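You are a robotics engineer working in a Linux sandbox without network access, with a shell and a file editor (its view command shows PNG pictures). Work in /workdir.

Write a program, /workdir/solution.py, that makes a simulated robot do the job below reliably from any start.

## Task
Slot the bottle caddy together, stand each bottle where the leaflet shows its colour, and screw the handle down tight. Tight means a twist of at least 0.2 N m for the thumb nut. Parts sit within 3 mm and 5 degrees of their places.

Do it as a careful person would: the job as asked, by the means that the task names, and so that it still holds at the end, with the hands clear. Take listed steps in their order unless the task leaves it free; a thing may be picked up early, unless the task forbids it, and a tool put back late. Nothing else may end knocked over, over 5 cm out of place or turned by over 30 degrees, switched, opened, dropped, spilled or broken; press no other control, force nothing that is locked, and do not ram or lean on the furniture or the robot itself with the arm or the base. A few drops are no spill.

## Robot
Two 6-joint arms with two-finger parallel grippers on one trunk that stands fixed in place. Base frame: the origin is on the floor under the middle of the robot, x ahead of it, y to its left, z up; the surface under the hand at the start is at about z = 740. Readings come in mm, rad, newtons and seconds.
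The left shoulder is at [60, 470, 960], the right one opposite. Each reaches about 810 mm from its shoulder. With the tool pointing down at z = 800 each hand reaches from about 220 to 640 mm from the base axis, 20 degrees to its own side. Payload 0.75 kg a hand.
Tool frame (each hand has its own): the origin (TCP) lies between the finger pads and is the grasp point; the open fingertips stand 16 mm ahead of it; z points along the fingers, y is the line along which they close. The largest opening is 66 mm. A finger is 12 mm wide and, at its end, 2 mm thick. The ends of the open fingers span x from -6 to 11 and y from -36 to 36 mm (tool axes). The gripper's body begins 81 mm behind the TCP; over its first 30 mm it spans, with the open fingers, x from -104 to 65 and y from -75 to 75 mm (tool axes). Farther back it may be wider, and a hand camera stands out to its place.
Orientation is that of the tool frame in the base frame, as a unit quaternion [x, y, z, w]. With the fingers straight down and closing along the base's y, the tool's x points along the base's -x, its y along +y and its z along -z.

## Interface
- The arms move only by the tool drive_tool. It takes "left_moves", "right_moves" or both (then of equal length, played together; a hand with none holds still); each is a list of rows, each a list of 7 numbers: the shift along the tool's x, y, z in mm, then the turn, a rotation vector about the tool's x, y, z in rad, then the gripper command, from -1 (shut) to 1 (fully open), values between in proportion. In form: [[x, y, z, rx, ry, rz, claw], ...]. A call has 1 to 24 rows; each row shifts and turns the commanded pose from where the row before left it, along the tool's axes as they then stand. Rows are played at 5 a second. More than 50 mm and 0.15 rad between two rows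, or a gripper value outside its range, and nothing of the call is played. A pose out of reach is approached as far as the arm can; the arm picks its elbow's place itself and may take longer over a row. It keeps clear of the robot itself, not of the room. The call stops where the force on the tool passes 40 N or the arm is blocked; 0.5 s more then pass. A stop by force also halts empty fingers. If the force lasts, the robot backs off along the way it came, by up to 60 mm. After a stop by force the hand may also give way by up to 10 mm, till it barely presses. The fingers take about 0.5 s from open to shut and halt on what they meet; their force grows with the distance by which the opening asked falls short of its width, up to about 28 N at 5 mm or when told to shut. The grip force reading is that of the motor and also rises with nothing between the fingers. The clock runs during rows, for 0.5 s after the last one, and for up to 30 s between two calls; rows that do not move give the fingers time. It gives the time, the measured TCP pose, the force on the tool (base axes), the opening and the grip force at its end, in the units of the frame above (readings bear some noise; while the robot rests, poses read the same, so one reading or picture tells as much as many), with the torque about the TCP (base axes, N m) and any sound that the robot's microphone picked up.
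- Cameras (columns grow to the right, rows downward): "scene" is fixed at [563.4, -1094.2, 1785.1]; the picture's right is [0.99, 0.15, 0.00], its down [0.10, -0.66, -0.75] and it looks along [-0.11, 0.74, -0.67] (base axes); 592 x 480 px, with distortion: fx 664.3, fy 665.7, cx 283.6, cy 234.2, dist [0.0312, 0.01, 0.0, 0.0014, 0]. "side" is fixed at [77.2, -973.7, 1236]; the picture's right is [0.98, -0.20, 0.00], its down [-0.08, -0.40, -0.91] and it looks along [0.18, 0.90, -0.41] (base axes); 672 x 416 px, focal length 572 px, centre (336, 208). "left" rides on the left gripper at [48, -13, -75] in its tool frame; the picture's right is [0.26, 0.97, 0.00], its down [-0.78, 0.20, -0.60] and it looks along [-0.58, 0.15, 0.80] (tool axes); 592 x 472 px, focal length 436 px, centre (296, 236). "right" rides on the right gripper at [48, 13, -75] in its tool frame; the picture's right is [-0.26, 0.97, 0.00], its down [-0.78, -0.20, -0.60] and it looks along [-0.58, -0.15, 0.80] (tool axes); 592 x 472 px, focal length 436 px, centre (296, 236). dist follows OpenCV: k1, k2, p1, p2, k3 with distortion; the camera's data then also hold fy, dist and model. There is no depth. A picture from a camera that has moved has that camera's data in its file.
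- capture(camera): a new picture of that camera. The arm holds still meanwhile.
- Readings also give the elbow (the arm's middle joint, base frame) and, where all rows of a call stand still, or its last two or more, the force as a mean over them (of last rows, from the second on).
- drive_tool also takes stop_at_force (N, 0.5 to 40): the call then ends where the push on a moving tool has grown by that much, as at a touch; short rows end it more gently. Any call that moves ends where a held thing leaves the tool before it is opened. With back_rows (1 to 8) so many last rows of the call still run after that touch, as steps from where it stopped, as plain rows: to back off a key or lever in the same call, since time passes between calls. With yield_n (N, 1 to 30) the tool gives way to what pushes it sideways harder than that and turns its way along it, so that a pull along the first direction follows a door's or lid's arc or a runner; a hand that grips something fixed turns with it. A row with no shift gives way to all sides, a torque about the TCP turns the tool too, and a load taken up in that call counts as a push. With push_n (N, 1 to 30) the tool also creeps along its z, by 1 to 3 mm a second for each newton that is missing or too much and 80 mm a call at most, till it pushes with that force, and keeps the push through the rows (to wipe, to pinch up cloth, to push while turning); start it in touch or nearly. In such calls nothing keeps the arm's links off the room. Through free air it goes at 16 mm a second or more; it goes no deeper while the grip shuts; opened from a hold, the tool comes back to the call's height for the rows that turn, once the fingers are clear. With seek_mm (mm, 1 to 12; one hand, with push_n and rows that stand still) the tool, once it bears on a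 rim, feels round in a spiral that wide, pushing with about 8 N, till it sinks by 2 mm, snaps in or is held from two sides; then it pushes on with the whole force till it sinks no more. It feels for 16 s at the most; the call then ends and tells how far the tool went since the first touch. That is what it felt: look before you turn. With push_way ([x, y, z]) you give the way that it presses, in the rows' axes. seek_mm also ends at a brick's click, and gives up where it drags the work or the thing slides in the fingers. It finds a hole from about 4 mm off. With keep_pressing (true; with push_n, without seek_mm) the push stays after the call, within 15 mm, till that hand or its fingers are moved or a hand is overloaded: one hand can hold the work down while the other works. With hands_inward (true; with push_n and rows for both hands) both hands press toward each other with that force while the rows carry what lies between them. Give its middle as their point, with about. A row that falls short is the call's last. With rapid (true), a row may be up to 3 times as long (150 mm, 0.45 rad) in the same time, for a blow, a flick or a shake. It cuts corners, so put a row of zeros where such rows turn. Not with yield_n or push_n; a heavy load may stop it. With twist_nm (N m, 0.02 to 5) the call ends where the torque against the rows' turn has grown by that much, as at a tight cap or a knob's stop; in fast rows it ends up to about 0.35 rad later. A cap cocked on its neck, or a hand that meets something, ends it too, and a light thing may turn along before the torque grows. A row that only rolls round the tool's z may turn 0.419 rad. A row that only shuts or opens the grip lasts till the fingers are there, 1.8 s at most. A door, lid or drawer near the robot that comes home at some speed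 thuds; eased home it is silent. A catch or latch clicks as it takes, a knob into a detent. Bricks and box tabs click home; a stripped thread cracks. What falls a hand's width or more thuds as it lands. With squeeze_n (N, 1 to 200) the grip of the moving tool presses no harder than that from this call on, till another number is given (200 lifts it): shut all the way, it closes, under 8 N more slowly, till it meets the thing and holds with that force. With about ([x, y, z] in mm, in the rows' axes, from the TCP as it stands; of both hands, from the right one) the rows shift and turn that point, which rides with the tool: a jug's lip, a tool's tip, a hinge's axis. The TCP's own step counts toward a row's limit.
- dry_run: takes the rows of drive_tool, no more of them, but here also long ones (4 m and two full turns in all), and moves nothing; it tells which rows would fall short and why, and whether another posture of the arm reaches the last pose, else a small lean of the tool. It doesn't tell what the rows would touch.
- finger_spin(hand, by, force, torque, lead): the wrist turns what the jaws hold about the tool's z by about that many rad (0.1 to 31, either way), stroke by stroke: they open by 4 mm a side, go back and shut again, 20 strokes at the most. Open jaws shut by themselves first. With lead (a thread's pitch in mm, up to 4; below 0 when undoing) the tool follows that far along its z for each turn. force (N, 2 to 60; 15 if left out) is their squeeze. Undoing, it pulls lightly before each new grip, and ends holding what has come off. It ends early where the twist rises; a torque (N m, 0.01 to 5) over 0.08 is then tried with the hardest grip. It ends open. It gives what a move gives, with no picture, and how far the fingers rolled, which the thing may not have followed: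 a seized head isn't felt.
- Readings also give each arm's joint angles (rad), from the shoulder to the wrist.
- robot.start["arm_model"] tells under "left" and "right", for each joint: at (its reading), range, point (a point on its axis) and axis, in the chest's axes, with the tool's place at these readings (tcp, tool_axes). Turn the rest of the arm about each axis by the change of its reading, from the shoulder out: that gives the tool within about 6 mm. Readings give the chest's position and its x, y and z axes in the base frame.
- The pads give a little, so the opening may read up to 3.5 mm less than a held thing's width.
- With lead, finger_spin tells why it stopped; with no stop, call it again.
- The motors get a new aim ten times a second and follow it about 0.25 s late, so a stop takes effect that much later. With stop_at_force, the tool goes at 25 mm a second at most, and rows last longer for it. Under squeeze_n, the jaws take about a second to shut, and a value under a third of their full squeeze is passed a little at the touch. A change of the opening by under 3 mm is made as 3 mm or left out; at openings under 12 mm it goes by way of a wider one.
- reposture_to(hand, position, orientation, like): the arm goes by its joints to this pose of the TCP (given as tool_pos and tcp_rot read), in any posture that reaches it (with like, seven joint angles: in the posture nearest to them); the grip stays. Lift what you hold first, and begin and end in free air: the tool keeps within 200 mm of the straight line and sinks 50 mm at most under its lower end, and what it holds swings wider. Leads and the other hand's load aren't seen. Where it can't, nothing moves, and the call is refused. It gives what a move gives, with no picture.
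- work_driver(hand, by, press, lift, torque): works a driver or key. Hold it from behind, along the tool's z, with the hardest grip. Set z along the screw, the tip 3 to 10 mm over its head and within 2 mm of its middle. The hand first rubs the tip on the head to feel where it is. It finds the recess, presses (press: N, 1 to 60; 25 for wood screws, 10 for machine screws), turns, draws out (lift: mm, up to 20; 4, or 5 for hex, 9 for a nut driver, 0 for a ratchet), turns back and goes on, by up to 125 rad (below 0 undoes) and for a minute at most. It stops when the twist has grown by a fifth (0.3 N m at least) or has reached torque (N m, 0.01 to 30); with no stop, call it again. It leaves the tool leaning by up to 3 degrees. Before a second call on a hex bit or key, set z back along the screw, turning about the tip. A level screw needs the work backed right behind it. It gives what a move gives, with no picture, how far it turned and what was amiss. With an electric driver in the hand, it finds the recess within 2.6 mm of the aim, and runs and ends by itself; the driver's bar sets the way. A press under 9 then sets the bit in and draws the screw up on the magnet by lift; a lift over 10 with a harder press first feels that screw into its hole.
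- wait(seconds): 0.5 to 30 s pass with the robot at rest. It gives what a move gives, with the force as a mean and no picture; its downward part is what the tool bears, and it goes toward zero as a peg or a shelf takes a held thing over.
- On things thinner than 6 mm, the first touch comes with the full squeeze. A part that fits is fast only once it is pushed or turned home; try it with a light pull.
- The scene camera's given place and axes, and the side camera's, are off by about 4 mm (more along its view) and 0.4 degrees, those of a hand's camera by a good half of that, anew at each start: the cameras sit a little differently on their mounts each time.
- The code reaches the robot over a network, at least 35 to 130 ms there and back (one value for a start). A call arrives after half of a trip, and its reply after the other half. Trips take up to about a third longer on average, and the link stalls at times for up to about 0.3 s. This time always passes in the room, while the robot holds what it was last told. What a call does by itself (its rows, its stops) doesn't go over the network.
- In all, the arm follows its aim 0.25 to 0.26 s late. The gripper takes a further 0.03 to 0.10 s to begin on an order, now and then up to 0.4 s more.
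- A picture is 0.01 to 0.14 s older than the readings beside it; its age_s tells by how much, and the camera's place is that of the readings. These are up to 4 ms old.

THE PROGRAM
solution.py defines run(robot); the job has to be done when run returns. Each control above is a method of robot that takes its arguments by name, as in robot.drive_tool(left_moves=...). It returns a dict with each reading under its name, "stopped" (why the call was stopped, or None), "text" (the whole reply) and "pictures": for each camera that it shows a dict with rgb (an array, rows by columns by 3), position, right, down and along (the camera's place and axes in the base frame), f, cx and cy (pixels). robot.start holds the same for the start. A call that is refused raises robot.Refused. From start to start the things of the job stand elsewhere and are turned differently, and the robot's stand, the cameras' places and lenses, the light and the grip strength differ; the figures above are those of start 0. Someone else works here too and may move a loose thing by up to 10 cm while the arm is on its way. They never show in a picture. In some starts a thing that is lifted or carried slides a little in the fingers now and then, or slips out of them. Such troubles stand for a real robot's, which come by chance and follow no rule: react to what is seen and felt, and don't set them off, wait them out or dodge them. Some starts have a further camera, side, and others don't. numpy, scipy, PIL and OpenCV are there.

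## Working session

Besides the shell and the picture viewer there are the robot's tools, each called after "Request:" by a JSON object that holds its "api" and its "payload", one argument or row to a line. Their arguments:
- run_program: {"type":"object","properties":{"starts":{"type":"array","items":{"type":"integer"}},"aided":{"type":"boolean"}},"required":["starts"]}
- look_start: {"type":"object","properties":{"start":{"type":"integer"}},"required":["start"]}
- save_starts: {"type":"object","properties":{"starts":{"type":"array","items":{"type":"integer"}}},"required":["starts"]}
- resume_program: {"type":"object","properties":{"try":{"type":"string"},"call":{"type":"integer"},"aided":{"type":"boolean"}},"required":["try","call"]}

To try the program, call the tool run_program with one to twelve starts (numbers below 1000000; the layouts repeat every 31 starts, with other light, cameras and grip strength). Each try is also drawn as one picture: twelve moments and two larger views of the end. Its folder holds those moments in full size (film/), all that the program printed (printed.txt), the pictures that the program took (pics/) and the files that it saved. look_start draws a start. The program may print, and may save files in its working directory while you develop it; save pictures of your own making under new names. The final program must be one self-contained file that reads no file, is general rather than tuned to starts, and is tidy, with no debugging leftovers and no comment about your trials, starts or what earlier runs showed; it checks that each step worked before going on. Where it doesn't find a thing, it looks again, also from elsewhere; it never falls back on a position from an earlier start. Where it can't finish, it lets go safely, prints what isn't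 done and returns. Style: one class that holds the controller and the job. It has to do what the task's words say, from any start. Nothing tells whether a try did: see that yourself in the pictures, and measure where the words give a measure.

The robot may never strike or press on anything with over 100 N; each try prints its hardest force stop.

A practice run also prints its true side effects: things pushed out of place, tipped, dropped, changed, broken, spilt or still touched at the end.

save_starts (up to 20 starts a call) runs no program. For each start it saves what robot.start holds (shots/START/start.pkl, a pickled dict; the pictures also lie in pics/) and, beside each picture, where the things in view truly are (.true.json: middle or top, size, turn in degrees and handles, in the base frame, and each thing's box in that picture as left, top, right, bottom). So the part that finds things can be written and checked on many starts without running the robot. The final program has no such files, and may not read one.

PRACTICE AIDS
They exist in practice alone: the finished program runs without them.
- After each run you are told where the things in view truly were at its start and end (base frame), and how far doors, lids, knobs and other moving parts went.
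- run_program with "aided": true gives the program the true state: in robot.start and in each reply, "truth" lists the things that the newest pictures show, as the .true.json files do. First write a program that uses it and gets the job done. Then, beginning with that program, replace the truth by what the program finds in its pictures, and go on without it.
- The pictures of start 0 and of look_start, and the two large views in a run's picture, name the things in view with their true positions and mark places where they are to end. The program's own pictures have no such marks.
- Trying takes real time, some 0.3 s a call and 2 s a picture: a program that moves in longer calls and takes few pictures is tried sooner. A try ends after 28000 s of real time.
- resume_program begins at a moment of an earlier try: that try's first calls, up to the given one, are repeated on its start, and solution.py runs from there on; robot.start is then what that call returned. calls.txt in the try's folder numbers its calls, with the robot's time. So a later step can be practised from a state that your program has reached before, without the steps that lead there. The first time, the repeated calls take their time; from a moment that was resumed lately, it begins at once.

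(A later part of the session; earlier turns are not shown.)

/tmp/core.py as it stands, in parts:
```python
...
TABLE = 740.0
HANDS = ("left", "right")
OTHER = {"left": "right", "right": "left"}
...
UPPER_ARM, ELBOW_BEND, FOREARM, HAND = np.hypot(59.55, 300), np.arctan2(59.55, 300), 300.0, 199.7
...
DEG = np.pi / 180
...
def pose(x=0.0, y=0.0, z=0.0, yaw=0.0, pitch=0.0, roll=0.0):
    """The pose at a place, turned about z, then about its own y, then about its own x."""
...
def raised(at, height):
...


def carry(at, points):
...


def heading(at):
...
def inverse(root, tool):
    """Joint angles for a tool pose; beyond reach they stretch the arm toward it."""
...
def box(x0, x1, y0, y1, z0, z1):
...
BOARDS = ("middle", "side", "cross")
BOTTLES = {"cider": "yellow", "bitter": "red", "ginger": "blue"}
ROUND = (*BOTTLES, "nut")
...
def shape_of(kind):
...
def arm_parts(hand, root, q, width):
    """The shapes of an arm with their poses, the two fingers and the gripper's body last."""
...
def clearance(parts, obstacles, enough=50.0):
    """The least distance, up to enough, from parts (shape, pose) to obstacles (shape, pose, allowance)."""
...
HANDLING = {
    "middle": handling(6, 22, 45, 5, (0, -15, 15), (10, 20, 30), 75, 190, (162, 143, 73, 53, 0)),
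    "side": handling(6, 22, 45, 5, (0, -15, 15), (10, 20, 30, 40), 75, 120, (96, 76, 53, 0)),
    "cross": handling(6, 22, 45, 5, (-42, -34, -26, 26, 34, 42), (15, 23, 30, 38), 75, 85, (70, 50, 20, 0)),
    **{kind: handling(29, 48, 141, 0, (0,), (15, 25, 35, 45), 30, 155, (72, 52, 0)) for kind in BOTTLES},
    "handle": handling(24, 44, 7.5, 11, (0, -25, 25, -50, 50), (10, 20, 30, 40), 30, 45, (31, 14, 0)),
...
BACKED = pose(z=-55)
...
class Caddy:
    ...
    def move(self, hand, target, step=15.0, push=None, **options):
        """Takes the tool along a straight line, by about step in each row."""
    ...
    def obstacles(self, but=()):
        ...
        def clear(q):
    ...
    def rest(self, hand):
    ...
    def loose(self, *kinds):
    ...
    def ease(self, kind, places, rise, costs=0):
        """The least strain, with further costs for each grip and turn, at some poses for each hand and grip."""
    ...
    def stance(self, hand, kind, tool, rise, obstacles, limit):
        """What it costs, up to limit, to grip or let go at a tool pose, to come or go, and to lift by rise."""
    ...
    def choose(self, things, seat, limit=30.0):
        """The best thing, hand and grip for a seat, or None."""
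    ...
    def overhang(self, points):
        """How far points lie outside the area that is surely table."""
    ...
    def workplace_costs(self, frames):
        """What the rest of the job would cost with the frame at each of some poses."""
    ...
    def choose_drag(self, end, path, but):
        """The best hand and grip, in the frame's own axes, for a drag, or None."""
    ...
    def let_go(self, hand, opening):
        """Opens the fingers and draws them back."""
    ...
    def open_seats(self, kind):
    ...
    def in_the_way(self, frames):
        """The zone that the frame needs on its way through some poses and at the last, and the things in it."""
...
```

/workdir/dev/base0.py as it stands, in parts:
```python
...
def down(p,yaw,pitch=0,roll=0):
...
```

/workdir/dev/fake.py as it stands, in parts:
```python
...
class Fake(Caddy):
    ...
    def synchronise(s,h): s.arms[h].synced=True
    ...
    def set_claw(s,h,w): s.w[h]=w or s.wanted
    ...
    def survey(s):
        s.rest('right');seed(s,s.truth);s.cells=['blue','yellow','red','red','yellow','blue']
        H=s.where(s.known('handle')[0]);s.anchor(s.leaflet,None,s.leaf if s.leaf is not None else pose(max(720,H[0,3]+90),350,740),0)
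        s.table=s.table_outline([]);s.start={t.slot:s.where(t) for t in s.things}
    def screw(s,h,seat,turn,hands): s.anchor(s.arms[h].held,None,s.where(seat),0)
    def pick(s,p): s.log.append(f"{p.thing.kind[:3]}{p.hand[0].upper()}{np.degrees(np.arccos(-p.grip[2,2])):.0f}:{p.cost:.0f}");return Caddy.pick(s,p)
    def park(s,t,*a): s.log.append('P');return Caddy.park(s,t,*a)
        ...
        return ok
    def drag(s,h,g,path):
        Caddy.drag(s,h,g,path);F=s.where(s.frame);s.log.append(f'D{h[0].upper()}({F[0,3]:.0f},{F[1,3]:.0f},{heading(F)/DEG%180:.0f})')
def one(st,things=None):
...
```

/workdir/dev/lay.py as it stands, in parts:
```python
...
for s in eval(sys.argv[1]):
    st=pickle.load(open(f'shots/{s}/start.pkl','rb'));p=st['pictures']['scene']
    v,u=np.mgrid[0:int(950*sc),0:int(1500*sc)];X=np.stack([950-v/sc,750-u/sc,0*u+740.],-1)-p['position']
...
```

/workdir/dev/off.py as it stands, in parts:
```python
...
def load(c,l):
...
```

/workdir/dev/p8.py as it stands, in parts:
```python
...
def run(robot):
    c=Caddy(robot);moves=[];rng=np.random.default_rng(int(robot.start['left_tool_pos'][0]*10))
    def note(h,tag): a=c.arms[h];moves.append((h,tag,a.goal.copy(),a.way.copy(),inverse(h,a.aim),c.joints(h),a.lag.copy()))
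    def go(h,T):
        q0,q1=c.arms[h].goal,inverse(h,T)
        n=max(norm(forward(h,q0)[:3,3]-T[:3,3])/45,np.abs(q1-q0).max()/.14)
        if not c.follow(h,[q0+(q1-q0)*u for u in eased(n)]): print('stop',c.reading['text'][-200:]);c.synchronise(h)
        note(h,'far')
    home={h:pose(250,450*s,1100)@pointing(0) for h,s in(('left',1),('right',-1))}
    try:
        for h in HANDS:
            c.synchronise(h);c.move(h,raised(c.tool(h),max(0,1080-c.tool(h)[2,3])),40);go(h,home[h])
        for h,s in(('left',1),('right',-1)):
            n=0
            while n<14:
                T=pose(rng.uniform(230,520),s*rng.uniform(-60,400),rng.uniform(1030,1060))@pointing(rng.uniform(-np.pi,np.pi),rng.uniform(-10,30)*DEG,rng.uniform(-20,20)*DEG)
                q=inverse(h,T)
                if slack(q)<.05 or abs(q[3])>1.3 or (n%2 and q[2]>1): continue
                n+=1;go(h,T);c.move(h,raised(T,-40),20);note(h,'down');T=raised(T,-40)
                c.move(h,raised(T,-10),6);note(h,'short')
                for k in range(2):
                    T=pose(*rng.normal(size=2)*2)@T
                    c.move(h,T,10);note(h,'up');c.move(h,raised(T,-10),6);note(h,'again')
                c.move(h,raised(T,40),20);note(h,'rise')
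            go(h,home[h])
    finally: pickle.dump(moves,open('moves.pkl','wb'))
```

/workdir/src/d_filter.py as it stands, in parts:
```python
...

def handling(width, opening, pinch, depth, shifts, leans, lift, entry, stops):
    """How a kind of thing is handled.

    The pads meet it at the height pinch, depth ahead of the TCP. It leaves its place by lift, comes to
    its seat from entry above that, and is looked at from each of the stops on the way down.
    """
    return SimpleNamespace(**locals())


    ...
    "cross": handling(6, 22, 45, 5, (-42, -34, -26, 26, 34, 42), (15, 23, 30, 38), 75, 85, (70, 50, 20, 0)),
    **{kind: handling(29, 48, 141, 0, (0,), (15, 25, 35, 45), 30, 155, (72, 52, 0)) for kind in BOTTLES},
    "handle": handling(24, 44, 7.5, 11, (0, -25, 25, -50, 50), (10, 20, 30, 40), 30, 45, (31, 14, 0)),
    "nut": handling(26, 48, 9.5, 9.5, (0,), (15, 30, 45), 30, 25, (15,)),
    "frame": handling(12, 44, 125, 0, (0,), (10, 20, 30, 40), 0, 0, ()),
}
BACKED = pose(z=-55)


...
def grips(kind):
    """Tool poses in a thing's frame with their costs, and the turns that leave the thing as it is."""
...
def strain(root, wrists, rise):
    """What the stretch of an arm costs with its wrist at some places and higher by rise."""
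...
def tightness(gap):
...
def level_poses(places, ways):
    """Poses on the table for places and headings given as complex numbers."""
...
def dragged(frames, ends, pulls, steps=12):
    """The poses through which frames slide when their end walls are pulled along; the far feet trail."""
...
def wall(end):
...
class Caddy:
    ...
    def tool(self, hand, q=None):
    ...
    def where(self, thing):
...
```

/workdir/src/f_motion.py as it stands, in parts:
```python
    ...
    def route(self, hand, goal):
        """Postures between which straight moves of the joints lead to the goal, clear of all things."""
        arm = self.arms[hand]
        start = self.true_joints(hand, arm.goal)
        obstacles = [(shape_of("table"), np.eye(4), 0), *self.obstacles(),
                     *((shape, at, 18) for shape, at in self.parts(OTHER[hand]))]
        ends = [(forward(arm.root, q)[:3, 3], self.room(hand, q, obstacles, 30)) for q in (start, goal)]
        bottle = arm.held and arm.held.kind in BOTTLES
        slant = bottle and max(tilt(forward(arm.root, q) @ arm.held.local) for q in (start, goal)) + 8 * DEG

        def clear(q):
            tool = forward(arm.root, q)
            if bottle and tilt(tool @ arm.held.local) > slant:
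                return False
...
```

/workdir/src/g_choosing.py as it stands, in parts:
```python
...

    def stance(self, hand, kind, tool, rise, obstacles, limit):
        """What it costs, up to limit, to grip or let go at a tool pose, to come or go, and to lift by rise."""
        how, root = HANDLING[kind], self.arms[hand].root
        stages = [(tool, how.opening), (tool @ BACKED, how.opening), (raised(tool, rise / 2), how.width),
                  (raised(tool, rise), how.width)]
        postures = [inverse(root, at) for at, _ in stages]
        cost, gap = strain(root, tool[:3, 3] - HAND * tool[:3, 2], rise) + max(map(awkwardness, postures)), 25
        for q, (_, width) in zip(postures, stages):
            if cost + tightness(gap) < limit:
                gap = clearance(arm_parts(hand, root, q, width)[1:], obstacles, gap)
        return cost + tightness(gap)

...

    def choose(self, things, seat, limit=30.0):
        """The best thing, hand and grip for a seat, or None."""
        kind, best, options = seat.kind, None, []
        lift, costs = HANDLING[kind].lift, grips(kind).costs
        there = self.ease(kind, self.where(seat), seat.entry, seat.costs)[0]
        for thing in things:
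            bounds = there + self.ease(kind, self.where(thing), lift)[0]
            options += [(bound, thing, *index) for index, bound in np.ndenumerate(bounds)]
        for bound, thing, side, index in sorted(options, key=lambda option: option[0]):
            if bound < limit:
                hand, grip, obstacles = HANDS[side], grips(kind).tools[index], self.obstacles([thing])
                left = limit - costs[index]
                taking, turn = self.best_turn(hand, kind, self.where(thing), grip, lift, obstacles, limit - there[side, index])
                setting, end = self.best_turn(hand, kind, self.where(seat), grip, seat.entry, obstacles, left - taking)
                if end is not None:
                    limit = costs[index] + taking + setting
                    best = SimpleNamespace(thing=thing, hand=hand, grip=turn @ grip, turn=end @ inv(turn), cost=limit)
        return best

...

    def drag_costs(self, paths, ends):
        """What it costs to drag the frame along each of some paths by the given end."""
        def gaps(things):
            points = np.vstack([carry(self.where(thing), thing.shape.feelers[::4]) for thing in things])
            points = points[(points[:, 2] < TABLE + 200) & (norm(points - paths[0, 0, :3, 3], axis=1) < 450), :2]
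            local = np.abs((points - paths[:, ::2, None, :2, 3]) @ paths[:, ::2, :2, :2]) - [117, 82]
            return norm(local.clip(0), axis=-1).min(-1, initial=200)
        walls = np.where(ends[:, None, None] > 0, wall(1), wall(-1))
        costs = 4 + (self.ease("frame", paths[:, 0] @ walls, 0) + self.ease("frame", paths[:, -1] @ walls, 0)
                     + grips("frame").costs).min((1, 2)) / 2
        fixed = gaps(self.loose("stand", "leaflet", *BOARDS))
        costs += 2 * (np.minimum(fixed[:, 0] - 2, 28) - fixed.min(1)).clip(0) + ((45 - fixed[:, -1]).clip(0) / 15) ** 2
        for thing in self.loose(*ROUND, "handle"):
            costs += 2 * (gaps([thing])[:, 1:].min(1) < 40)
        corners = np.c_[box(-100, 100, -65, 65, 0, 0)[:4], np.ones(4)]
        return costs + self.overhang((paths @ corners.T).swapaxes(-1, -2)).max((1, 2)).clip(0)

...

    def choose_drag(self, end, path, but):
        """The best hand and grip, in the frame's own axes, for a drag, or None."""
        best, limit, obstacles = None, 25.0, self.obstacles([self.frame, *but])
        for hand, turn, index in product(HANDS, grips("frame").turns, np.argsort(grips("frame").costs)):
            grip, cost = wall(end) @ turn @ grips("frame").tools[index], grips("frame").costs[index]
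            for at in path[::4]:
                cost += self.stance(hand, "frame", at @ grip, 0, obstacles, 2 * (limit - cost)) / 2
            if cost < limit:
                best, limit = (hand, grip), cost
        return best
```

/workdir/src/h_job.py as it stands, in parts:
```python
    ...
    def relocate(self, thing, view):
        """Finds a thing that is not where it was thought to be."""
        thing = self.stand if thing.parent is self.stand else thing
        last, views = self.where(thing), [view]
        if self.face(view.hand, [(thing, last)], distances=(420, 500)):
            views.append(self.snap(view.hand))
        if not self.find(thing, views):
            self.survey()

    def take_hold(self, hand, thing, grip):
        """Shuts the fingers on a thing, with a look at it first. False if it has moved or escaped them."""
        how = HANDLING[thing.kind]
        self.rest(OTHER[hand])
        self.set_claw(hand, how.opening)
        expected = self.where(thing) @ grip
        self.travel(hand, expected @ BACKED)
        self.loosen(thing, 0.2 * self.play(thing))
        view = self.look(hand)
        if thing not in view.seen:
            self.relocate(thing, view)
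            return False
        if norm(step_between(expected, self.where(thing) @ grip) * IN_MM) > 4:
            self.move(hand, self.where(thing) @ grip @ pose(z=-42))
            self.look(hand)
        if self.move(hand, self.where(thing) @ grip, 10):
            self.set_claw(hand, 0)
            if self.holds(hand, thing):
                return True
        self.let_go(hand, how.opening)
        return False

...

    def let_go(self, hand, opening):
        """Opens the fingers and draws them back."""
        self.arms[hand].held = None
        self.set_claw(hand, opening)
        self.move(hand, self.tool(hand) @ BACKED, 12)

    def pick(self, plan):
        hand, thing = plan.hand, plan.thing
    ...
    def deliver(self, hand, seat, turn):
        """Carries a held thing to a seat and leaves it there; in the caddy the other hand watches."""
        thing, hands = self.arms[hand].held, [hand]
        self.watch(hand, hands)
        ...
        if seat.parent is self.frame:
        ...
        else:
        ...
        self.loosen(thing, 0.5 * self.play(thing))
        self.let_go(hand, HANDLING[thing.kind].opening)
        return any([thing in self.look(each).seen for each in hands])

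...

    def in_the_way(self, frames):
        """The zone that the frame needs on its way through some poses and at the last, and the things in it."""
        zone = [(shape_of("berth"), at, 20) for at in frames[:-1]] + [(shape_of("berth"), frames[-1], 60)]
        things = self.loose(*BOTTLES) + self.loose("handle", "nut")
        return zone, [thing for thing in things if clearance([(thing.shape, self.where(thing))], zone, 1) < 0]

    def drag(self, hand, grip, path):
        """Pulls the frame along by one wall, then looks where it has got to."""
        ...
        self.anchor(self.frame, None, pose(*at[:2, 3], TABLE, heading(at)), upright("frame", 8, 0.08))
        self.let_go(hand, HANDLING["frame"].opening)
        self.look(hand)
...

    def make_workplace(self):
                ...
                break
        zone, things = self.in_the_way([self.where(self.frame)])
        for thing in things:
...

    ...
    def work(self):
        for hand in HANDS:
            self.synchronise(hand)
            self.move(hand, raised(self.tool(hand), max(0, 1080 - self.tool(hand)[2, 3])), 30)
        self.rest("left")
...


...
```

```bash
cd /workdir/dev && cat > f3.py <<'E'
from fake import *
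c=one(int(sys.argv[1]))
kind=sys.argv[2]
for seat in c.open_seats(kind):
  t=c.loose(kind)[0];h=sys.argv[3];root=c.arms[h].root;ob=c.obstacles([t]);how=HANDLING[kind]
  print(c.where(seat)[:3,3],c.where(t)[:3,3])
  for g,G in enumerate(grips(kind).tools):
    if abs(G[0,3])>12 and kind!='cross' : continue
    o=[]
    for at,rise in((c.where(t),how.lift),(c.where(seat),seat.entry)):
        for tu in grips(kind).turns:
            T=at@tu@G;qs=[inverse(root,X) for X in (T,T@BACKED,raised(T,rise))]
            o.append(f"st{strain(root,T[:3,3]-HAND*T[:3,2],rise):.0f} q5 {max(q[4] for q in qs):.2f} sl{min(map(slack,qs)):.2f} gap{min(clearance(arm_parts(h,root,q,how.opening)[1:],ob,40) for q in qs):.0f}")
    print(f'{np.degrees(np.arcsin(G[0,2])):.0f}',' | '.join(o))
E
python f3.py 5 side left; python f3.py 9 middle left;python f3.py 12 middle left
```

```text
5 12s (489,-119,76) P ginR0:0 P nutR15:2 P nutR30:3 DL(418,-118,107) DR(354,-49,81) midL20:25  FAIL no hand can take a side board to its place @fill
[287.19 -38.67 751.3 ] [392.28 229.5  748.  ]
0 st0 q5 1.04 sl0.63 gap8 | st0 q5 1.04 sl0.63 gap8 | st2 q5 1.56 sl0.26 gap15 | st2 q5 1.56 sl0.26 gap15
10 st0 q5 1.02 sl0.61 gap6 | st0 q5 1.09 sl0.68 gap6 | st0 q5 1.29 sl0.37 gap25 | st48 q5 1.98 sl-0.22 gap25
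20 st0 q5 1.04 sl0.65 gap5 | st0 q5 1.17 sl0.63 gap5 | st0 q5 1.06 sl0.44 gap15 | st202 q5 2.11 sl-0.22 gap21
30 st0 q5 1.09 sl0.65 gap5 | st0 q5 1.27 sl0.58 gap5 | st0 q5 0.86 sl0.40 gap7 | st367 q5 2.23 sl-0.22 gap23
40 st0 q5 1.17 sl0.59 gap4 | st0 q5 1.38 sl0.50 gap4 | st0 q5 0.71 sl0.32 gap-5 | st521 q5 2.34 sl-0.22 gap14
-10 st0 q5 1.09 sl0.68 gap8 | st0 q5 1.02 sl0.61 gap8 | st52 q5 1.98 sl-0.22 gap4 | st0 q5 1.28 sl0.37 gap4
-20 st0 q5 1.17 sl0.63 gap5 | st0 q5 1.04 sl0.65 gap5 | st217 q5 2.10 sl-0.22 gap-1 | st0 q5 1.05 sl0.45 gap-5
-30 st0 q5 1.27 sl0.57 gap-5 | st0 q5 1.09 sl0.64 gap5 | st387 q5 2.22 sl-0.22 gap-5 | st0 q5 0.85 sl0.39 gap-4
-40 st0 q5 1.38 sl0.49 gap-6 | st0 q5 1.17 sl0.58 gap1 | st545 q5 2.33 sl-0.22 gap3 | st0 q5 0.70 sl0.31 gap-11
-20 st0 q5 1.15 sl0.64 gap5 | st0 q5 1.02 sl0.64 gap5 | st135 q5 2.11 sl-0.22 gap-5 | st0 q5 1.08 sl0.41 gap-5
-30 st0 q5 1.24 sl0.58 gap4 | st0 q5 1.07 sl0.64 gap4 | st303 q5 2.22 sl-0.22 gap-3 | st0 q5 0.86 sl0.41 gap-5
-40 st0 q5 1.35 sl0.51 gap-5 | st0 q5 1.15 sl0.58 gap0 | st457 q5 2.33 sl-0.22 gap-1 | st0 q5 0.70 sl0.31 gap-4
[421.49 -60.09 751.3 ] [392.28 229.5  748.  ]
0 st0 q5 1.04 sl0.63 gap8 | st0 q5 1.04 sl0.63 gap8 | st377 q5 1.82 sl-0.22 gap10 | st377 q5 1.82 sl-0.22 gap-5
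10 st0 q5 1.02 sl0.61 gap6 | st0 q5 1.09 sl0.68 gap6 | st217 q5 1.70 sl-0.22 gap16 | st541 q5 1.93 sl-0.22 gap-3
20 st0 q5 1.04 sl0.65 gap5 | st0 q5 1.17 sl0.63 gap5 | st64 q5 1.58 sl-0.22 gap12 | st702 q5 2.04 sl-0.22 gap-14
30 st0 q5 1.09 sl0.65 gap5 | st0 q5 1.27 sl0.58 gap5 | st4 q5 1.23 sl0.15 gap1 | st857 q5 2.15 sl-0.22 gap-7
40 st0 q5 1.17 sl0.59 gap4 | st0 q5 1.38 sl0.50 gap4 | st1 q5 1.04 sl0.20 gap-6 | st1003 q5 2.25 sl-0.22 gap-6
-10 st0 q5 1.09 sl0.68 gap8 | st0 q5 1.02 sl0.61 gap8 | st548 q5 1.93 sl-0.22 gap-4 | st210 q5 1.70 sl-0.22 gap-1
-20 st0 q5 1.17 sl0.63 gap5 | st0 q5 1.04 sl0.65 gap5 | st716 q5 2.04 sl-0.22 gap-3 | st56 q5 1.58 sl-0.22 gap-5
-30 st0 q5 1.27 sl0.57 gap-5 | st0 q5 1.09 sl0.64 gap5 | st877 q5 2.15 sl-0.22 gap-5 | st3 q5 1.22 sl0.16 gap-4
-40 st0 q5 1.38 sl0.49 gap-6 | st0 q5 1.17 sl0.58 gap1 | st1025 q5 2.25 sl-0.22 gap-6 | st1 q5 1.02 sl0.20 gap-11
-20 st0 q5 1.15 sl0.64 gap5 | st0 q5 1.02 sl0.64 gap5 | st639 q5 2.04 sl-0.22 gap-4 | st114 q5 1.57 sl-0.22 gap-5
-30 st0 q5 1.24 sl0.58 gap4 | st0 q5 1.07 sl0.64 gap4 | st797 q5 2.15 sl-0.22 gap-6 | st8 q5 1.27 sl0.11 gap-4
-40 st0 q5 1.35 sl0.51 gap-5 | st0 q5 1.15 sl0.58 gap0 | st943 q5 2.24 sl-0.22 gap-6 | st2 q5 1.04 sl0.16 gap-5
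9 5s (508,-108,4) P nutR15:3 DR(349,-51,167)  FAIL no hand can take a middle board to its place @fill
[349.44 -51.15 751.3 ] [480. 176. 748.]
0 st0 q5 1.26 sl0.42 gap8 | st0 q5 1.26 sl0.42 gap8 | st161 q5 1.94 sl-0.22 gap-1 | st161 q5 1.94 sl-0.22 gap-1
10 st0 q5 1.19 sl0.44 gap6 | st0 q5 1.35 sl0.38 gap6 | st305 q5 2.04 sl-0.22 gap6 | st77 q5 1.83 sl-0.22 gap15
20 st0 q5 1.15 sl0.45 gap5 | st0 q5 1.46 sl0.32 gap5 | st446 q5 2.14 sl-0.22 gap12 | st4 q5 1.54 sl0.17 gap-2
30 st0 q5 1.15 sl0.43 gap5 | st0 q5 1.59 sl0.24 gap5 | st581 q5 2.23 sl-0.22 gap23 | st1 q5 1.31 sl0.31 gap-7
-10 st0 q5 1.35 sl0.38 gap8 | st0 q5 1.19 sl0.44 gap8 | st74 q5 1.84 sl-0.22 gap-19 | st312 q5 2.04 sl-0.22 gap-11
-20 st0 q5 1.46 sl0.31 gap5 | st0 q5 1.15 sl0.45 gap5 | st3 q5 1.52 sl0.20 gap-8 | st459 q5 2.14 sl-0.22 gap-6
-30 st1 q5 1.59 sl0.23 gap4 | st0 q5 1.15 sl0.43 gap4 | st1 q5 1.30 sl0.31 gap-7 | st598 q5 2.23 sl-0.22 gap-6
-20 st0 q5 1.43 sl0.33 gap5 | st0 q5 1.15 sl0.44 gap5 | st25 q5 1.59 sl0.04 gap-14 | st390 q5 2.14 sl-0.22 gap-6
-30 st0 q5 1.55 sl0.26 gap4 | st0 q5 1.14 sl0.42 gap4 | st2 q5 1.32 sl0.28 gap-20 | st525 q5 2.23 sl-0.22 gap-6
12 15s (580,-68,169) P ginR15:1 P cidR0:0 DR(402,-57,175) DR(352,-55,176) DR(341,-66,170)  FAIL no hand can take a middle board to its place @fill
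[340.54 -66.28 751.3 ] [331. 185. 748.]
0 st0 q5 1.01 sl0.59 gap8 | st0 q5 1.01 sl0.37 gap8 | st217 q5 1.94 sl-0.22 gap-1 | st217 q5 1.94 sl-0.22 gap-1
10 st0 q5 0.82 sl0.39 gap6 | st0 q5 1.20 sl0.27 gap6 | st348 q5 2.03 sl-0.22 gap6 | st112 q5 1.84 sl-0.22 gap15
20 st0 q5 0.65 sl0.23 gap5 | st0 q5 1.40 sl0.21 gap5 | st478 q5 2.12 sl-0.22 gap11 | st45 q5 1.74 sl-0.22 gap-2
30 st0 q5 0.52 sl0.17 gap5 | st0 q5 1.60 sl0.17 gap5 | st602 q5 2.20 sl-0.22 gap26 | st3 q5 1.42 sl0.25 gap-7
-10 st0 q5 1.21 sl0.66 gap8 | st0 q5 0.82 sl0.39 gap8 | st109 q5 1.84 sl-0.22 gap-19 | st354 q5 2.03 sl-0.22 gap-8
-20 st0 q5 1.40 sl0.56 gap5 | st0 q5 0.64 sl0.22 gap5 | st39 q5 1.70 sl-0.14 gap-8 | st489 q5 2.11 sl-0.22 gap-6
-30 st0 q5 1.60 sl0.45 gap4 | st0 q5 0.52 sl0.17 gap4 | st2 q5 1.40 sl0.25 gap-7 | st618 q5 2.20 sl-0.22 gap-6
-20 st0 q5 1.37 sl0.59 gap5 | st0 q5 0.65 sl0.23 gap5 | st63 q5 1.73 sl-0.22 gap-14 | st425 q5 2.11 sl-0.22 gap-5
-30 st0 q5 1.56 sl0.49 gap4 | st0 q5 0.51 sl0.16 gap4 | st3 q5 1.43 sl0.22 gap-20 | st550 q5 2.19 sl-0.22 gap-5
```

```bash
cd /workdir && cat > dev/ed.py <<'E'
import os
os.chdir('/workdir')
A,B,C,D,E,F,G,H=sorted('src/'+f for f in os.listdir('src') if f.endswith('.py'))
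def sub(f,a,b,n=1):
    s=open(f).read();assert a in s,(f,a);open(f,'w').write(s.replace(a,b,n))
def between(f,a,b,new):
    s=open(f).read();i=s.index(a);j=s.index(b,i) if b else len(s);open(f,'w').write(s[:i]+new+s[j:])
E
cd dev && python - <<'E'
from ed import *
between(G,"    def stance(","    def choose(",'''    def stance(self, hand, kind, tool, rise, taking, obstacles, limit):
        """What it costs, up to limit, to take a thing or let it go at a tool pose, with rise above that."""
        how, root = HANDLING[kind], self.arms[hand].root
        stages = [(tool, how.opening), (tool @ BACKED if taking else raised(tool, RETREAT), how.opening),
                  (raised(tool, rise / 2), how.width), (raised(tool, rise), how.width)]
        postures = [inverse(root, at) for at, _ in stages]
        cost, gap = strain(root, tool[:3, 3] - HAND * tool[:3, 2], rise) + max(map(awkwardness, postures)), 25
        for q, (_, width) in zip(postures, stages):
            if cost + tightness(gap) < limit:
                gap = clearance(arm_parts(hand, root, q, width)[1:], obstacles, gap)
        return cost + tightness(gap)

    def best_turn(self, hand, thing, grip, seat, limit):
        """The cost, if under limit, and the turn of the best way to take a thing or to put it in a seat."""
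        at, rise = (self.where(seat), seat.entry) if seat else (self.where(thing), HANDLING[thing.kind].lift)
        best, turns, obstacles = None, grips(thing.kind).turns, self.obstacles([thing])
        tools = at @ turns @ grip
        strains = strain(self.arms[hand].root, tools[:, :3, 3] - HAND * tools[:, :3, 2], rise)
        for index in np.argsort(strains):
            if strains[index] < limit:
                cost = self.stance(hand, thing.kind, tools[index], rise, not seat, obstacles, limit)
                if cost < limit:
                    best, limit = turns[index], cost - 0.1
        return (np.inf, None) if best is None else (limit + 0.1, best)

''')
between(G,"                hand, grip, obstacles = HANDS[side]","                if end is not None:",'''                hand, grip = HANDS[side], grips(kind).tools[index]
                taking, turn = self.best_turn(hand, thing, grip, None, limit - there[side, index])
                setting, end = self.best_turn(hand, thing, grip, seat, limit - costs[index] - taking)
''')
between(G,"    def drag_costs(","    def choose_drag(",'''    def berth_gaps(self, things, frames):
        """The distance from some things to the frame at each of some poses."""
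        points = np.vstack([carry(self.where(thing), thing.shape.feelers[::4]) for thing in things])
        local = (points[points[:, 2] < TABLE + 200, :2] - frames[..., None, :2, 3]) @ frames[..., :2, :2]
        return norm((np.abs(local) - [117, 82]).clip(0), axis=-1).min(-1)

    def brink_costs(self, frames):
        feet = np.c_[box(-100, 100, -65, 65, 0, 0)[:4], np.ones(4)]
        return self.overhang(feet @ frames.swapaxes(-1, -2)).max(-1).clip(0)

    def site_costs(self, frames):
        """What it costs to leave the frame at each of some poses."""
        fixed = self.berth_gaps(self.loose("stand", "leaflet", *BOARDS), frames)
        costs = self.workplace_costs(frames) + self.brink_costs(frames) + ((50 - fixed).clip(0) / 12) ** 2
        for thing in self.loose(*ROUND, "handle"):
            costs += (6 if thing.kind == "handle" else 1.5) * (self.berth_gaps([thing], frames) < ELBOW_ROOM)
        return costs

    def drag_costs(self, paths, ends):
        """What it costs to drag the frame along each of some paths by the given end."""
        walls = np.where(ends[:, None, None] > 0, wall(1), wall(-1))
        costs = (self.ease("frame", paths[:, 0] @ walls, 0) + self.ease("frame", paths[:, -1] @ walls, 0)) / 2
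        costs = 3 + (costs + grips("frame").costs / 2).min((1, 2)) + self.brink_costs(paths[:, 1:]).max(1)
        for things in (self.loose("stand", "leaflet", *BOARDS), *zip(self.loose(*ROUND, "handle"))):
            gaps = self.berth_gaps(things, paths[:, ::2])
            lack = (np.minimum(gaps[:, 0] - 3, 25) - gaps.min(1)).clip(0)
            costs += np.minimum(2 * lack, 1.5 if things[0].kind in ROUND else 6 if len(things) == 1 else 100)
        return costs

    def drag_plans(self):
        """Series of up to four drags, each an end and a path, that leave the frame in a better place."""
        places, ways = np.meshgrid(np.arange(300, 580, 20)[:, None] + 1j * np.arange(-120, 200, 20),
                                   np.exp(1j * np.arange(0, 180, 15) * DEG))
        goals = level_poses(places.ravel(), ways.ravel())
        worth = self.site_costs(goals)
        goals, worth = goals[np.argsort(worth)[:60]], np.sort(worth)[:60]
        pulls = np.outer((25, 50, 85, 130, 180), np.exp(1j * np.arange(0, 360, 20) * DEG)).ravel()
        ends, pulls = np.repeat((-1, 1), len(pulls)), np.tile(pulls, 2)
        start = pose(*self.where(self.frame)[:2, 3], TABLE, heading(self.where(self.frame)))
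        beam, plans, stay = [(0.0, start, [])], [], self.site_costs(start[None])[0]
        for _ in range(4):
            options = []
            for spent, frame, drags in beam:
                paths = dragged(np.tile(frame, (len(ends), 1, 1)), ends, pulls)
                costs = spent + np.abs(pulls) / 100 + self.drag_costs(paths, ends)
                off, turned = (paths[:, -1, None] - goals)[..., :2, 3], (paths[:, -1, None, :2, 0] * goals[:, :2, 1]).sum(2)
                hopes = costs + (worth + norm(off, axis=2) / 15 + 12 * np.abs(np.arcsin(turned.clip(-1, 1)))).min(1)
                options += [(hopes[k], costs[k], [*drags, (ends[k], paths[k])]) for k in np.argsort(hopes)[:40]]
            options.sort(key=lambda option: option[0])
            totals = self.site_costs(np.array([drags[-1][1][-1] for _, _, drags in options]))
            plans += [(total + spent, drags) for total, (_, spent, drags) in zip(totals, options) if total + spent < stay - 3]
            beam = [(spent, drags[-1][1][-1], drags) for _, spent, drags in options[:12] if spent + worth[0] < stay - 6]
            if not beam:
                break
        return [drags for _, drags in sorted(plans, key=lambda plan: plan[0])]

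''')
sub(G,'''self.stance(hand, "frame", at @ grip, 0, obstacles''','''self.stance(hand, "frame", at @ grip, 0, True, obstacles''')
sub(D,"BACKED = pose(z=-55)\n","BACKED, RETREAT, ELBOW_ROOM = pose(z=-55), 35, 60\n")
sub(D,"(15, 30, 45), 30, 25, (15,))","(15, 30, 45), 35, 35, (15,))")
sub(D,"(15, 25, 35, 45), 30, 155","(15, 25, 35, 45), 35, 155")
sub(D,"(10, 20, 30, 40), 30, 45","(10, 20, 30, 40), 35, 45")
between(H,"    def let_go(","    def pick(",'''    def let_go(self, hand, opening):
        """Opens the fingers and lifts them clear."""
        self.arms[hand].held = None
        self.set_claw(hand, opening)
        self.move(hand, raised(self.tool(hand), RETREAT), 10)

''')
between(H,"    def in_the_way(","    def drag(",'''    def in_the_way(self, frames):
        """The zone that the frame needs on its way through some poses and at the last, and the things in it."""
        zone = [(shape_of("berth"), at, 25) for at in frames[:-1]] + [(shape_of("berth"), frames[-1], ELBOW_ROOM + 10)]
        gaps = [(thing, self.berth_gaps([thing], frames)) for thing in self.loose(*BOTTLES) + self.loose("handle", "nut")]
        return zone, [thing for thing, gap in gaps if gap.min() < min(gap[0] - 3, 25) or gap[-1] < ELBOW_ROOM]

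''')
sub(H,"self.in_the_way([self.where(self.frame)])","self.in_the_way(self.where(self.frame)[None])")
E
cat > all.sh <<'E'
cd /workdir/dev;(python fake.py "${1:-range(31)}[::2]" > /tmp/a.txt 2>&1 & python fake.py "${1:-range(31)}[1::2]" >/tmp/b.txt 2>&1; wait; cat /tmp/a.txt /tmp/b.txt | sort -n)
E
bash all.sh
```

```text
0 21s (486,37,161) P bitL25:1 P cidR0:0 P nutL30:11 P nutL0:0 DL(445,62,157)  FAIL the left arm finds no clear way @make_workplace/drag/drag/take_hold/take_hold/rest/travel
1 19s (442,146,90) P bitL45:10 P ginL45:5 P nutL15:2 DL(410,96,107)  FAIL the left arm finds no clear way @make_workplace/drag/drag/take_hold/take_hold/rest/travel
2 11s (479,170,121) !slack-0.22 !slack-0.17 P bitL35:4 P cidL15:1  FAIL the left arm finds no clear way @make_workplace/drag/drag/take_hold/take_hold/travel
3 11s (485,244,103) !slack-0.22 !slack-0.17 P ginL15:1 P P ginR35:4  FAIL can't move the nut aside @make_workplace/park/park
4 16s (441,127,79) P ginL45:9 P ginL25:2 P nutL0:3 DL(370,19,114)  FAIL the left arm finds no clear way @make_workplace/drag/drag/take_hold/take_hold/rest/travel
5 16s (489,-119,76) P nutR15:2 P nutR15:1 DR(494,-95,76)  FAIL the right arm finds no clear way @make_workplace/drag/drag/take_hold/take_hold/rest/travel
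6 24s (510,-20,44) P nutR0:4 P nutR0:3 DL(394,-53,82) DL(374,-22,91) midL20:8 sidL30:10 sidL10:1 croL30:14 croL30:7 cidR25:2 cidR15:1 bitR15:1 bitR25:3 ginR35:7 ginR0:2 hanL20:3 nutR0:2 P nutR30:5 nutL0:5  ok
7 16s (458,-24,94) P cidR0:0 P nutL0:0 DR(432,-42,83)  FAIL the right arm finds no clear way @make_workplace/drag/drag/take_hold/take_hold/rest/travel
8 11s (390,40,90) !slack-0.10 !slack-0.05 P ginR0:0 P cidL0:0 P nutL15:3 DR(315,-15,65) midL20:7  FAIL the right arm finds no clear way @fill/pick/pick/take_hold/take_hold/rest/travel
9 17s (508,-108,4) P cidR0:0 P nutR15:2 DR(490,-61,165)  FAIL the right arm finds no clear way @make_workplace/drag/drag/take_hold/take_hold/travel
10 25s (544,-16,14) P ginR35:3 P nutR15:4 P nutR0:6 DR(447,28,173) DR(459,-73,35)  FAIL the right arm finds no clear way @make_workplace/drag/drag/take_hold/take_hold/rest/travel
11 20s (549,-20,11) P ginL15:1 P cidR15:1 P ginR0:0 P nutL0:0 DL(453,73,158)  FAIL the left arm finds no clear way @make_workplace/drag/drag/take_hold/take_hold/rest/travel
12 24s (580,-68,169) P ginR15:1 P cidR0:0 DR(402,-57,175) DR(352,-55,176)  FAIL the right arm finds no clear way @make_workplace/drag/drag/take_hold/take_hold/travel
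13 18s (471,-13,80) P ginL15:1 P nutR30:6 DR(457,-24,75)  FAIL the right arm finds no clear way @make_workplace/drag/drag/take_hold/take_hold/rest/travel
14 20s (459,141,4) P ginL35:4 P bitR45:5 P nutR0:1 P nutL15:1 DL(515,57,46)  FAIL the left arm finds no clear way @make_workplace/drag/drag/take_hold/take_hold/travel
15 17s (601,55,106) P ginR15:1 P nutR15:8 DL(571,63,117)  FAIL the left arm finds no clear way @make_workplace/drag/drag/take_hold/take_hold/rest/travel
16 19s (468,-35,76) P ginR0:0 P nutR0:1 P nutR30:4 DL(397,-34,107)  FAIL the left arm finds no clear way @make_workplace/drag/drag/take_hold/take_hold/rest/travel
17 22s (514,61,108) P cidL15:1 P ginL15:1 P cidR15:1 P nutL0:0 P nutL15:2 DL(505,49,114) P bitL45:12  FAIL the left arm finds no clear way @make_workplace/park/park/pick/pick/take_hold/take_hold/travel
18 17s (522,-112,42) P ginR0:0 P nutR15:5 DR(410,-139,25) P  FAIL can't move the nut aside @make_workplace/park/park
19 19s (443,38,88) P cidR0:0 P ginL35:3 P nutL0:1 DR(432,21,84)  FAIL the right arm finds no clear way @make_workplace/drag/drag/take_hold/take_hold/rest/travel
20 15s (431,-19,155) P nutL0:3 DR(411,-61,135)  FAIL the right arm finds no clear way @make_workplace/drag/drag/take_hold/take_hold/rest/travel
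21 17s (501,1,16) P ginR25:2 P nutR0:1 DR(457,-87,40)  FAIL the right arm finds no clear way @make_workplace/drag/drag/take_hold/take_hold/rest/travel
22 15s (471,131,112) P nutL15:8 DL(442,167,117)  FAIL the left arm finds no clear way @make_workplace/drag/drag/take_hold/take_hold/travel
23 17s (597,-43,12) P ginR15:1 P nutR15:2 DR(469,-52,7) P cidR15:1  FAIL the right arm finds no clear way @make_workplace/park/park/pick/pick/take_hold/take_hold/travel
24 21s (529,130,4) P ginL35:5 P cidL35:3 P ginL15:1 P nutL0:0 DL(473,15,39)  FAIL the left arm finds no clear way @make_workplace/drag/drag/take_hold/take_hold/travel
25 19s (549,-40,175) P bitR0:0 P ginL0:0 P cidR0:0 P nutL15:1 DL(443,67,148)  FAIL the left arm finds no clear way @make_workplace/drag/drag/take_hold/take_hold/rest/travel
26 19s (488,69,164) P bitR25:1 P nutL30:3 P nutL30:10 DL(451,-32,24) P ginR0:0  FAIL the left arm finds no clear way @make_workplace/park/park/pick/pick/take_hold/take_hold/rest/travel
27 22s (540,119,165) P nutL0:0 DL(516,122,166) DL(467,126,169)  FAIL the left arm finds no clear way @make_workplace/drag/drag/take_hold/take_hold/travel
28 21s (535,34,171) P cidR0:0 P cidR0:0 P ginL45:6 P nutL15:9 P nutL30:18 DL(437,-60,24)  FAIL the left arm finds no clear way @make_workplace/drag/drag/take_hold/take_hold/travel
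29 16s (435,27,96) P ginL35:3 DR(415,-5,87)  FAIL the right arm finds no clear way @make_workplace/drag/drag/take_hold/take_hold/rest/travel
30 18s (503,-15,20) P ginR0:0 P nutR0:0 P nutR30:9 DR(486,-47,30)  FAIL the right arm finds no clear way @make_workplace/drag/drag/take_hold/take_hold/rest/travel
```

```bash
cd /workdir/dev && python - <<'E'
from ed import *
sub(D,"def handling(width, opening, pinch, depth, shifts, leans, lift, entry, stops):","def handling(width, opening, pinch, depth, shifts, leans, lift, entry, stops, back=55):")
sub(D,'''    The pads meet it at the height pinch, depth ahead of the TCP. It leaves its place by lift, comes to
    its seat from entry above that, and is looked at from each of the stops on the way down.''','''    The fingers come from back along their axis, and meet it at the height pinch, depth ahead of the TCP.
    It leaves its place by lift, comes to its seat from entry above, and is looked at from the stops.''')
sub(D,"(10, 20, 30, 40), 0, 0, ()),","(10, 20, 30, 40), 0, 0, (), 105),")
sub(D,"BACKED, RETREAT, ELBOW_ROOM = pose(z=-55), 35, 60","RETREAT, ELBOW_ROOM = 35, 60")
sub(G,"tool @ BACKED if taking","tool @ pose(z=-how.back) if taking")
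sub(H,"expected @ BACKED","expected @ pose(z=-how.back)")
sub(H,"grip @ pose(z=-42))","grip @ pose(z=13 - how.back))")
between(H,"    def let_go(","    def pick(",'''    def let_go(self, hand, kind):
        """Opens the fingers and lifts them clear."""
        self.arms[hand].held = None
        self.set_claw(hand, HANDLING[kind].opening)
        tool = self.tool(hand)
        self.move(hand, tool @ pose(z=-HANDLING[kind].back) if kind == "frame" else raised(tool, RETREAT), 10)

''')
sub(H,"self.let_go(hand, how.opening)","self.let_go(hand, thing.kind)")
sub(H,"self.let_go(hand, HANDLING[thing.kind].opening)","self.let_go(hand, thing.kind)")
sub(H,'self.let_go(hand, HANDLING["frame"].opening)','self.let_go(hand, "frame")')
between(H,"        for hand in HANDS:\n            self.synchronise(hand)","        self.survey()","")
sub(F,'''obstacles = [(shape_of("table"), np.eye(4), 0), *self.obstacles(),
''','''obstacles = [(shape_of("table"), np.eye(4), 230 if self.table is None else 0), *self.obstacles(),
''')
sub(E,'''            for hand in HANDS:
                self.rest(OTHER[hand])
''','''            for hand in sorted(HANDS, key=lambda hand: -self.tool(hand)[0, 3]):
                self.rest(OTHER[hand])
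''')
sub('dev/fake.py',"s.rest('right');seed","[s.rest(h) for h in sorted(HANDS,key=lambda h:s.tool(h)[0,3])];seed")
import pickle,numpy as np
print(np.array([[*(st:=pickle.load(open(f'shots/{s}/start.pkl','rb')))['left_tool_pos'],*st['right_tool_pos']] for s in range(31)]).round().astype(int).T)
E
bash all.sh
```

```text
[[ 306  407  323  324  351  339  273  395  395  346  320  310  340  362
   311  360  264  260  347  262  319  279  357  342  390  318  318  342
   349  321  381]
 [ 178  333  448  477  312   98   94  218  409   68  149  170   91  207
   169  213  117  127   58  123  152   72  216   84  264  154  154  240
   229  147  169]
 [1099 1079 1078 1048 1016 1016 1054 1017 1048 1013 1059 1066 1027 1056
  1059 1043 1070 1073  989 1074 1065 1070 1049 1039 1019 1024 1042 1094
  1038 1023  990]
 [ 335  341  352  353  284  310  370  323  348  424  321  338  299  261
   340  355  350  277  344  340  335  298  373  353  280  272  332  283
   274  279  259]
 [-106  -86  -12    3  -50 -170 -193 -141  -49 -300 -147  -98 -189 -124
   -89 -680 -227  -79 -237  -92 -107 -189 -653 -223  -66  -95 -119  -56
   -89  -70 -127]
 [1036  988  989  989 1059 1067 1012  989  989 1018 1057 1027 1089 1087
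   990  980 1061 1064 1055 1044 1012 1104 1026 1062 1059 1070 1045 1067
  1053 1072 1077]]
0 33s (486,37,161) P bitL25:1 P cidR0:0 P nutL30:11 P nutL0:0 DL(445,62,157) DR(362,4,115) DR(297,-31,85) midL20:6 sidL20:7 sidL0:2 croL23:12 croL23:8 cidR15:1 cidR15:1 bitR0:0 bitL15:2 ginR25:4 ginR0:2 hanL10:4 nutL0:2 P nutL15:3 nutR0:4  ok
1 25s (442,146,90) P bitL45:10 P ginL45:5 P nutL15:2 DL(410,96,107) DR(368,72,88) DL(347,-0,99) midL20:6 sidL10:6 sidL10:1 croL30:12 croL30:7 cidR25:2 cidR15:1 bitR15:2 bitL15:2 ginL15:3 ginR0:2 hanL10:2 P nutL30:5 nutR0:4 nutL0:2  ok
2 23s (479,170,121) P bitL35:4 P cidL15:1 DL(387,123,80) DL(334,41,104) midL0:5 sidL10:5 sidL10:1 croL30:12 croL30:7 cidL15:1 cidR25:2 bitL25:3 bitR35:4 ginR45:9 ginR45:10 hanL10:2 nutR0:3 nutL0:11  ok
3 10s (485,244,103) !slack-0.06 P ginL15:1 P P ginR35:4  FAIL can't move the nut aside @make_workplace/park/park
4 21s (441,127,79) P ginL45:9 P ginL25:2 P nutL0:3 DL(370,19,114) DR(328,-0,94) midL20:6 sidL10:6 sidL10:2 croL30:12 croL30:7 cidR25:1 cidR45:5 bitR15:1 bitR25:3 ginL15:3 ginL35:5 hanL10:2 nutR0:3 nutL0:2  ok
5 41s (489,-119,76) P nutR15:2 P nutR15:1 DR(494,-95,76) DL(448,-98,96) DR(423,-80,84) DL(409,-81,90) DL(407,-56,91) DR(382,-41,80) midL30:13  FAIL no hand can take a side board to its place @fill
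6 24s (510,-20,44) P nutR0:4 P nutR0:3 DL(394,-53,82) DL(374,-22,91) midL20:8 sidL30:10 sidL10:1 croL30:14 croL30:7 cidR25:2 cidR15:1 bitR15:1 bitR25:3 ginR35:7 ginR0:2 hanL20:3 nutR0:2 P nutR30:5 nutL0:5  ok
7 24s (458,-24,94) P cidR0:0 P nutL0:0 DR(432,-42,83) DL(362,9,110) DR(337,-3,98) midL20:6 sidL10:6 sidL10:1 croL30:12 croL30:7 cidR25:2 cidR15:1 bitR15:1 bitR25:3 ginR35:7 ginR0:2 hanL10:2 P nutL30:5 nutR0:4 nutL0:2  ok
8 12s (390,40,90) P ginR0:0 P cidL0:0 P nutL15:3 DR(315,-15,65) midL20:7 sidL30:12  FAIL no hand can take a side board to its place @fill
9 46s (508,-108,4) P cidR0:0 P nutR15:2 DR(490,-61,165) DR(446,-154,123) DR(454,-119,113) DR(425,-113,102) DR(398,-111,90) DR(394,-62,87)  FAIL no hand can take a middle board to its place @fill
10 39s (544,-16,14) P ginR35:3 P nutR15:4 P nutR0:6 DR(447,28,173) DR(459,-73,35) DL(436,4,64) DL(386,-7,83) midL20:8 sidL30:13 sidL10:1 croL30:11 croL23:9 cidR25:2 cidR25:2 bitR15:2 bitR35:4 ginR35:8 ginR15:3 P  FAIL can't move the handle aside @fill/park/park
11 39s (549,-20,11) P ginL15:1 P cidR15:1 P ginR0:0 P nutL0:0 DL(453,73,158) DR(415,-27,117) DR(364,13,101) midL20:6 sidL10:6 sidL10:1 croL30:12 croL30:7 cidR35:3 cidR35:3 bitR15:3 bitR35:4 ginL15:3 ginR15:3 hanL10:2 P nutR45:12 nutR0:3 nutL0:3  ok
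12 36s (580,-68,169) P ginR15:1 P cidR0:0 DR(402,-57,175) DR(352,-55,176) DR(341,-66,170) midL30:16 sidL10:5 sidR40:13 croL30:11 croL30:8 cidR15:1 cidR0:0 bitR25:3 bitR0:0 ginR15:3 ginR15:2 hanL30:5 nutR0:7 nutR0:4  ok
13 26s (471,-13,80) P ginL15:1 P nutR30:6 DR(457,-24,75) DL(390,20,104) midL20:6 sidL20:7 sidL10:1 croL30:13 croL30:7 cidR35:4 cidR25:2 bitR25:3 bitR35:5 ginL15:3 ginR15:5 P  FAIL can't move the handle aside @fill/park/park
14 30s (459,141,4) P ginL35:4 P bitR45:5 P nutR0:1 P nutL15:1 DL(515,57,46) DL(402,26,84) DL(377,9,96) midL20:7 sidL20:8 sidL10:1 croL30:12 croL30:7 cidR35:3 cidR25:2 bitR15:3 bitR35:6 ginL15:3 ginR45:10 hanL10:3 nutR0:2 nutL0:2  ok
15 36s (601,55,106) P ginR15:1 P nutR15:8 DL(571,63,117) DR(470,71,75) DL(459,23,74) DL(432,2,84) midL20:12  FAIL no hand can take a side board to its place @fill
16 28s (468,-35,76) P ginR0:0 P nutR0:1 P nutR30:4 DL(397,-34,107) DR(329,13,78) midL10:6 sidL20:7 sidL10:1 croL30:11 croL30:7 cidR25:2 cidR25:3 bitR15:1 bitR35:3 ginR35:6 ginR0:2 hanL10:4 P nutR30:4 nutL0:5 nutR0:2  ok
17 40s (514,61,108) P cidL15:1 P ginL15:1 P cidR15:1 P nutL0:0 P nutL15:2 DL(505,49,114) P bitL45:12 P nutL0:1 DR(405,52,72) DL(336,4,100) midL10:7 sidL10:6 sidL0:3 croL30:12 croL30:7 cidL25:1 cidR15:1 bitR15:2 bitL25:4 ginL15:3 ginR0:2 hanL10:2 P nutL15:4 nutR0:5 nutL0:2  ok
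18 22s (522,-112,42) P ginR0:0 P nutR15:5 DR(410,-139,25) P  FAIL can't move the nut aside @make_workplace/park/park
19 38s (443,38,88) P cidR0:0 P ginL35:3 P nutL0:1 DR(432,21,84) DL(405,21,96) DR(361,-10,77) DL(333,-13,89) midL20:6 sidL20:7 sidL10:1 croL30:11 croL30:7 cidR25:1 cidR15:1 bitR15:1 bitR25:2 ginL15:3 ginR15:3 hanL20:5 nutL0:2 P nutL15:5 nutR0:4  ok
20 33s (431,-19,155) P nutL0:3 DR(411,-61,135) DL(400,44,114) DR(369,-1,96) midL20:7 sidL20:8 sidL10:1 croL30:12 croL30:7 cidR25:2 cidR15:2 bitR15:2 bitR35:4 ginR45:8 ginR0:3 hanL20:3 P nutL30:5 nutR0:5 nutL0:2  ok
21 32s (501,1,16) P ginR25:2 P nutR0:1 DR(457,-87,40) DL(357,-64,81) DL(337,-33,91) midL20:7 sidL30:9 sidL10:1 croL30:14 croL30:7 cidR15:1 cidR15:1 bitR0:1 bitR25:2 ginR35:5 ginR0:2 hanL20:4 nutR0:2 nutL0:2  ok
22 30s (471,131,112) P nutL15:8 DL(442,167,117) DL(412,175,106) DL(399,170,112) midL0:5 sidL10:5 sidL10:1 croL30:12 croL30:7 P cidR25:1 cidL35:3 P cidR15:1 cidL35:3 P bitR15:1 bitL35:3 P bitR45:9 bitL25:5 ginL45:12 ginR45:13 hanL10:2 nutL0:9 P nutL30:3 nutL0:3  ok
23 51s (597,-43,12) P ginR15:1 P nutR15:2 DR(469,-52,7) P cidR15:1 DR(455,-65,12) DR(452,-52,6) DR(429,-48,3) DR(439,-75,172) DR(586,-64,143) P bitR45:5  FAIL no hand can take a middle board to its place @fill
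24 33s (529,130,4) P ginL35:5 P cidL35:3 P ginL15:1 P nutL0:0 DL(473,15,39) DL(372,37,81) midL20:6 sidL20:8 sidL10:1 croL30:11 croL30:7 cidL25:1 cidR25:4 bitR15:3 bitR35:6 ginL15:3 ginL25:3 hanL10:2 nutL0:2 nutR0:3  ok
25 35s (549,-40,175) P bitR0:0 P ginL0:0 P cidR0:0 P nutL15:1 DL(443,67,148) DR(334,52,108) DR(324,13,100) midL10:6 sidL10:5 sidL10:2 croL30:12 croL30:7 cidR25:2 cidR15:1 bitR15:2 bitR25:3 ginL0:2 ginR0:2 hanL10:2 P nutL15:3 nutR0:5 P nutL15:1 nutL0:2  ok
26 40s (488,69,164) P bitR25:1 P nutL30:3 P nutL30:10 DL(451,-32,24) P ginR0:0 DL(423,36,55) P cidR0:0 DR(441,15,66) DL(392,-22,83) midL20:11  FAIL no hand can take a side board to its place @fill
27 32s (540,119,165) P nutL0:0 DL(516,122,166) DL(467,126,169) DL(423,167,6) midL0:5 sidL10:5 sidL10:1 croL30:11 croL30:7 P cidR45:10 cidL35:3 P cidR25:2 cidL35:3 P bitR25:2 bitL35:5 bitR45:20  FAIL the right arm finds no clear way @fill/deliver/travel
28 39s (535,34,171) P cidR0:0 P cidR0:0 P ginL45:6 P nutL15:9 P nutL30:18 DL(437,-60,24) DL(446,27,51) DL(364,3,78) midL20:7 sidL30:10 sidL10:1 croL30:11 croL15:9 cidR25:2 cidR25:3 bitR15:1 bitR35:4 ginL15:3 ginR15:2 P  FAIL can't move the handle aside @fill/park/park
29 25s (435,27,96) P ginL35:3 DR(415,-5,87) DL(369,28,105) midL10:6 sidL10:5 sidL10:1 croL30:12 croL30:7 cidR35:3 cidR25:2 bitR25:3  FAIL the right arm finds no clear way @fill/deliver/travel
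30 39s (503,-15,20) P ginR0:0 P nutR0:0 P nutR30:9 DR(486,-47,30) DL(375,-34,69) DL(350,-23,81) midL20:8 sidL30:11 sidL10:1 croL30:11 croL30:7 cidR25:1 cidR15:1 bitR0:1 bitR25:3 ginR35:5 ginR0:2 hanL20:3 P nutR30:4 nutL0:5 nutR0:2  ok
```

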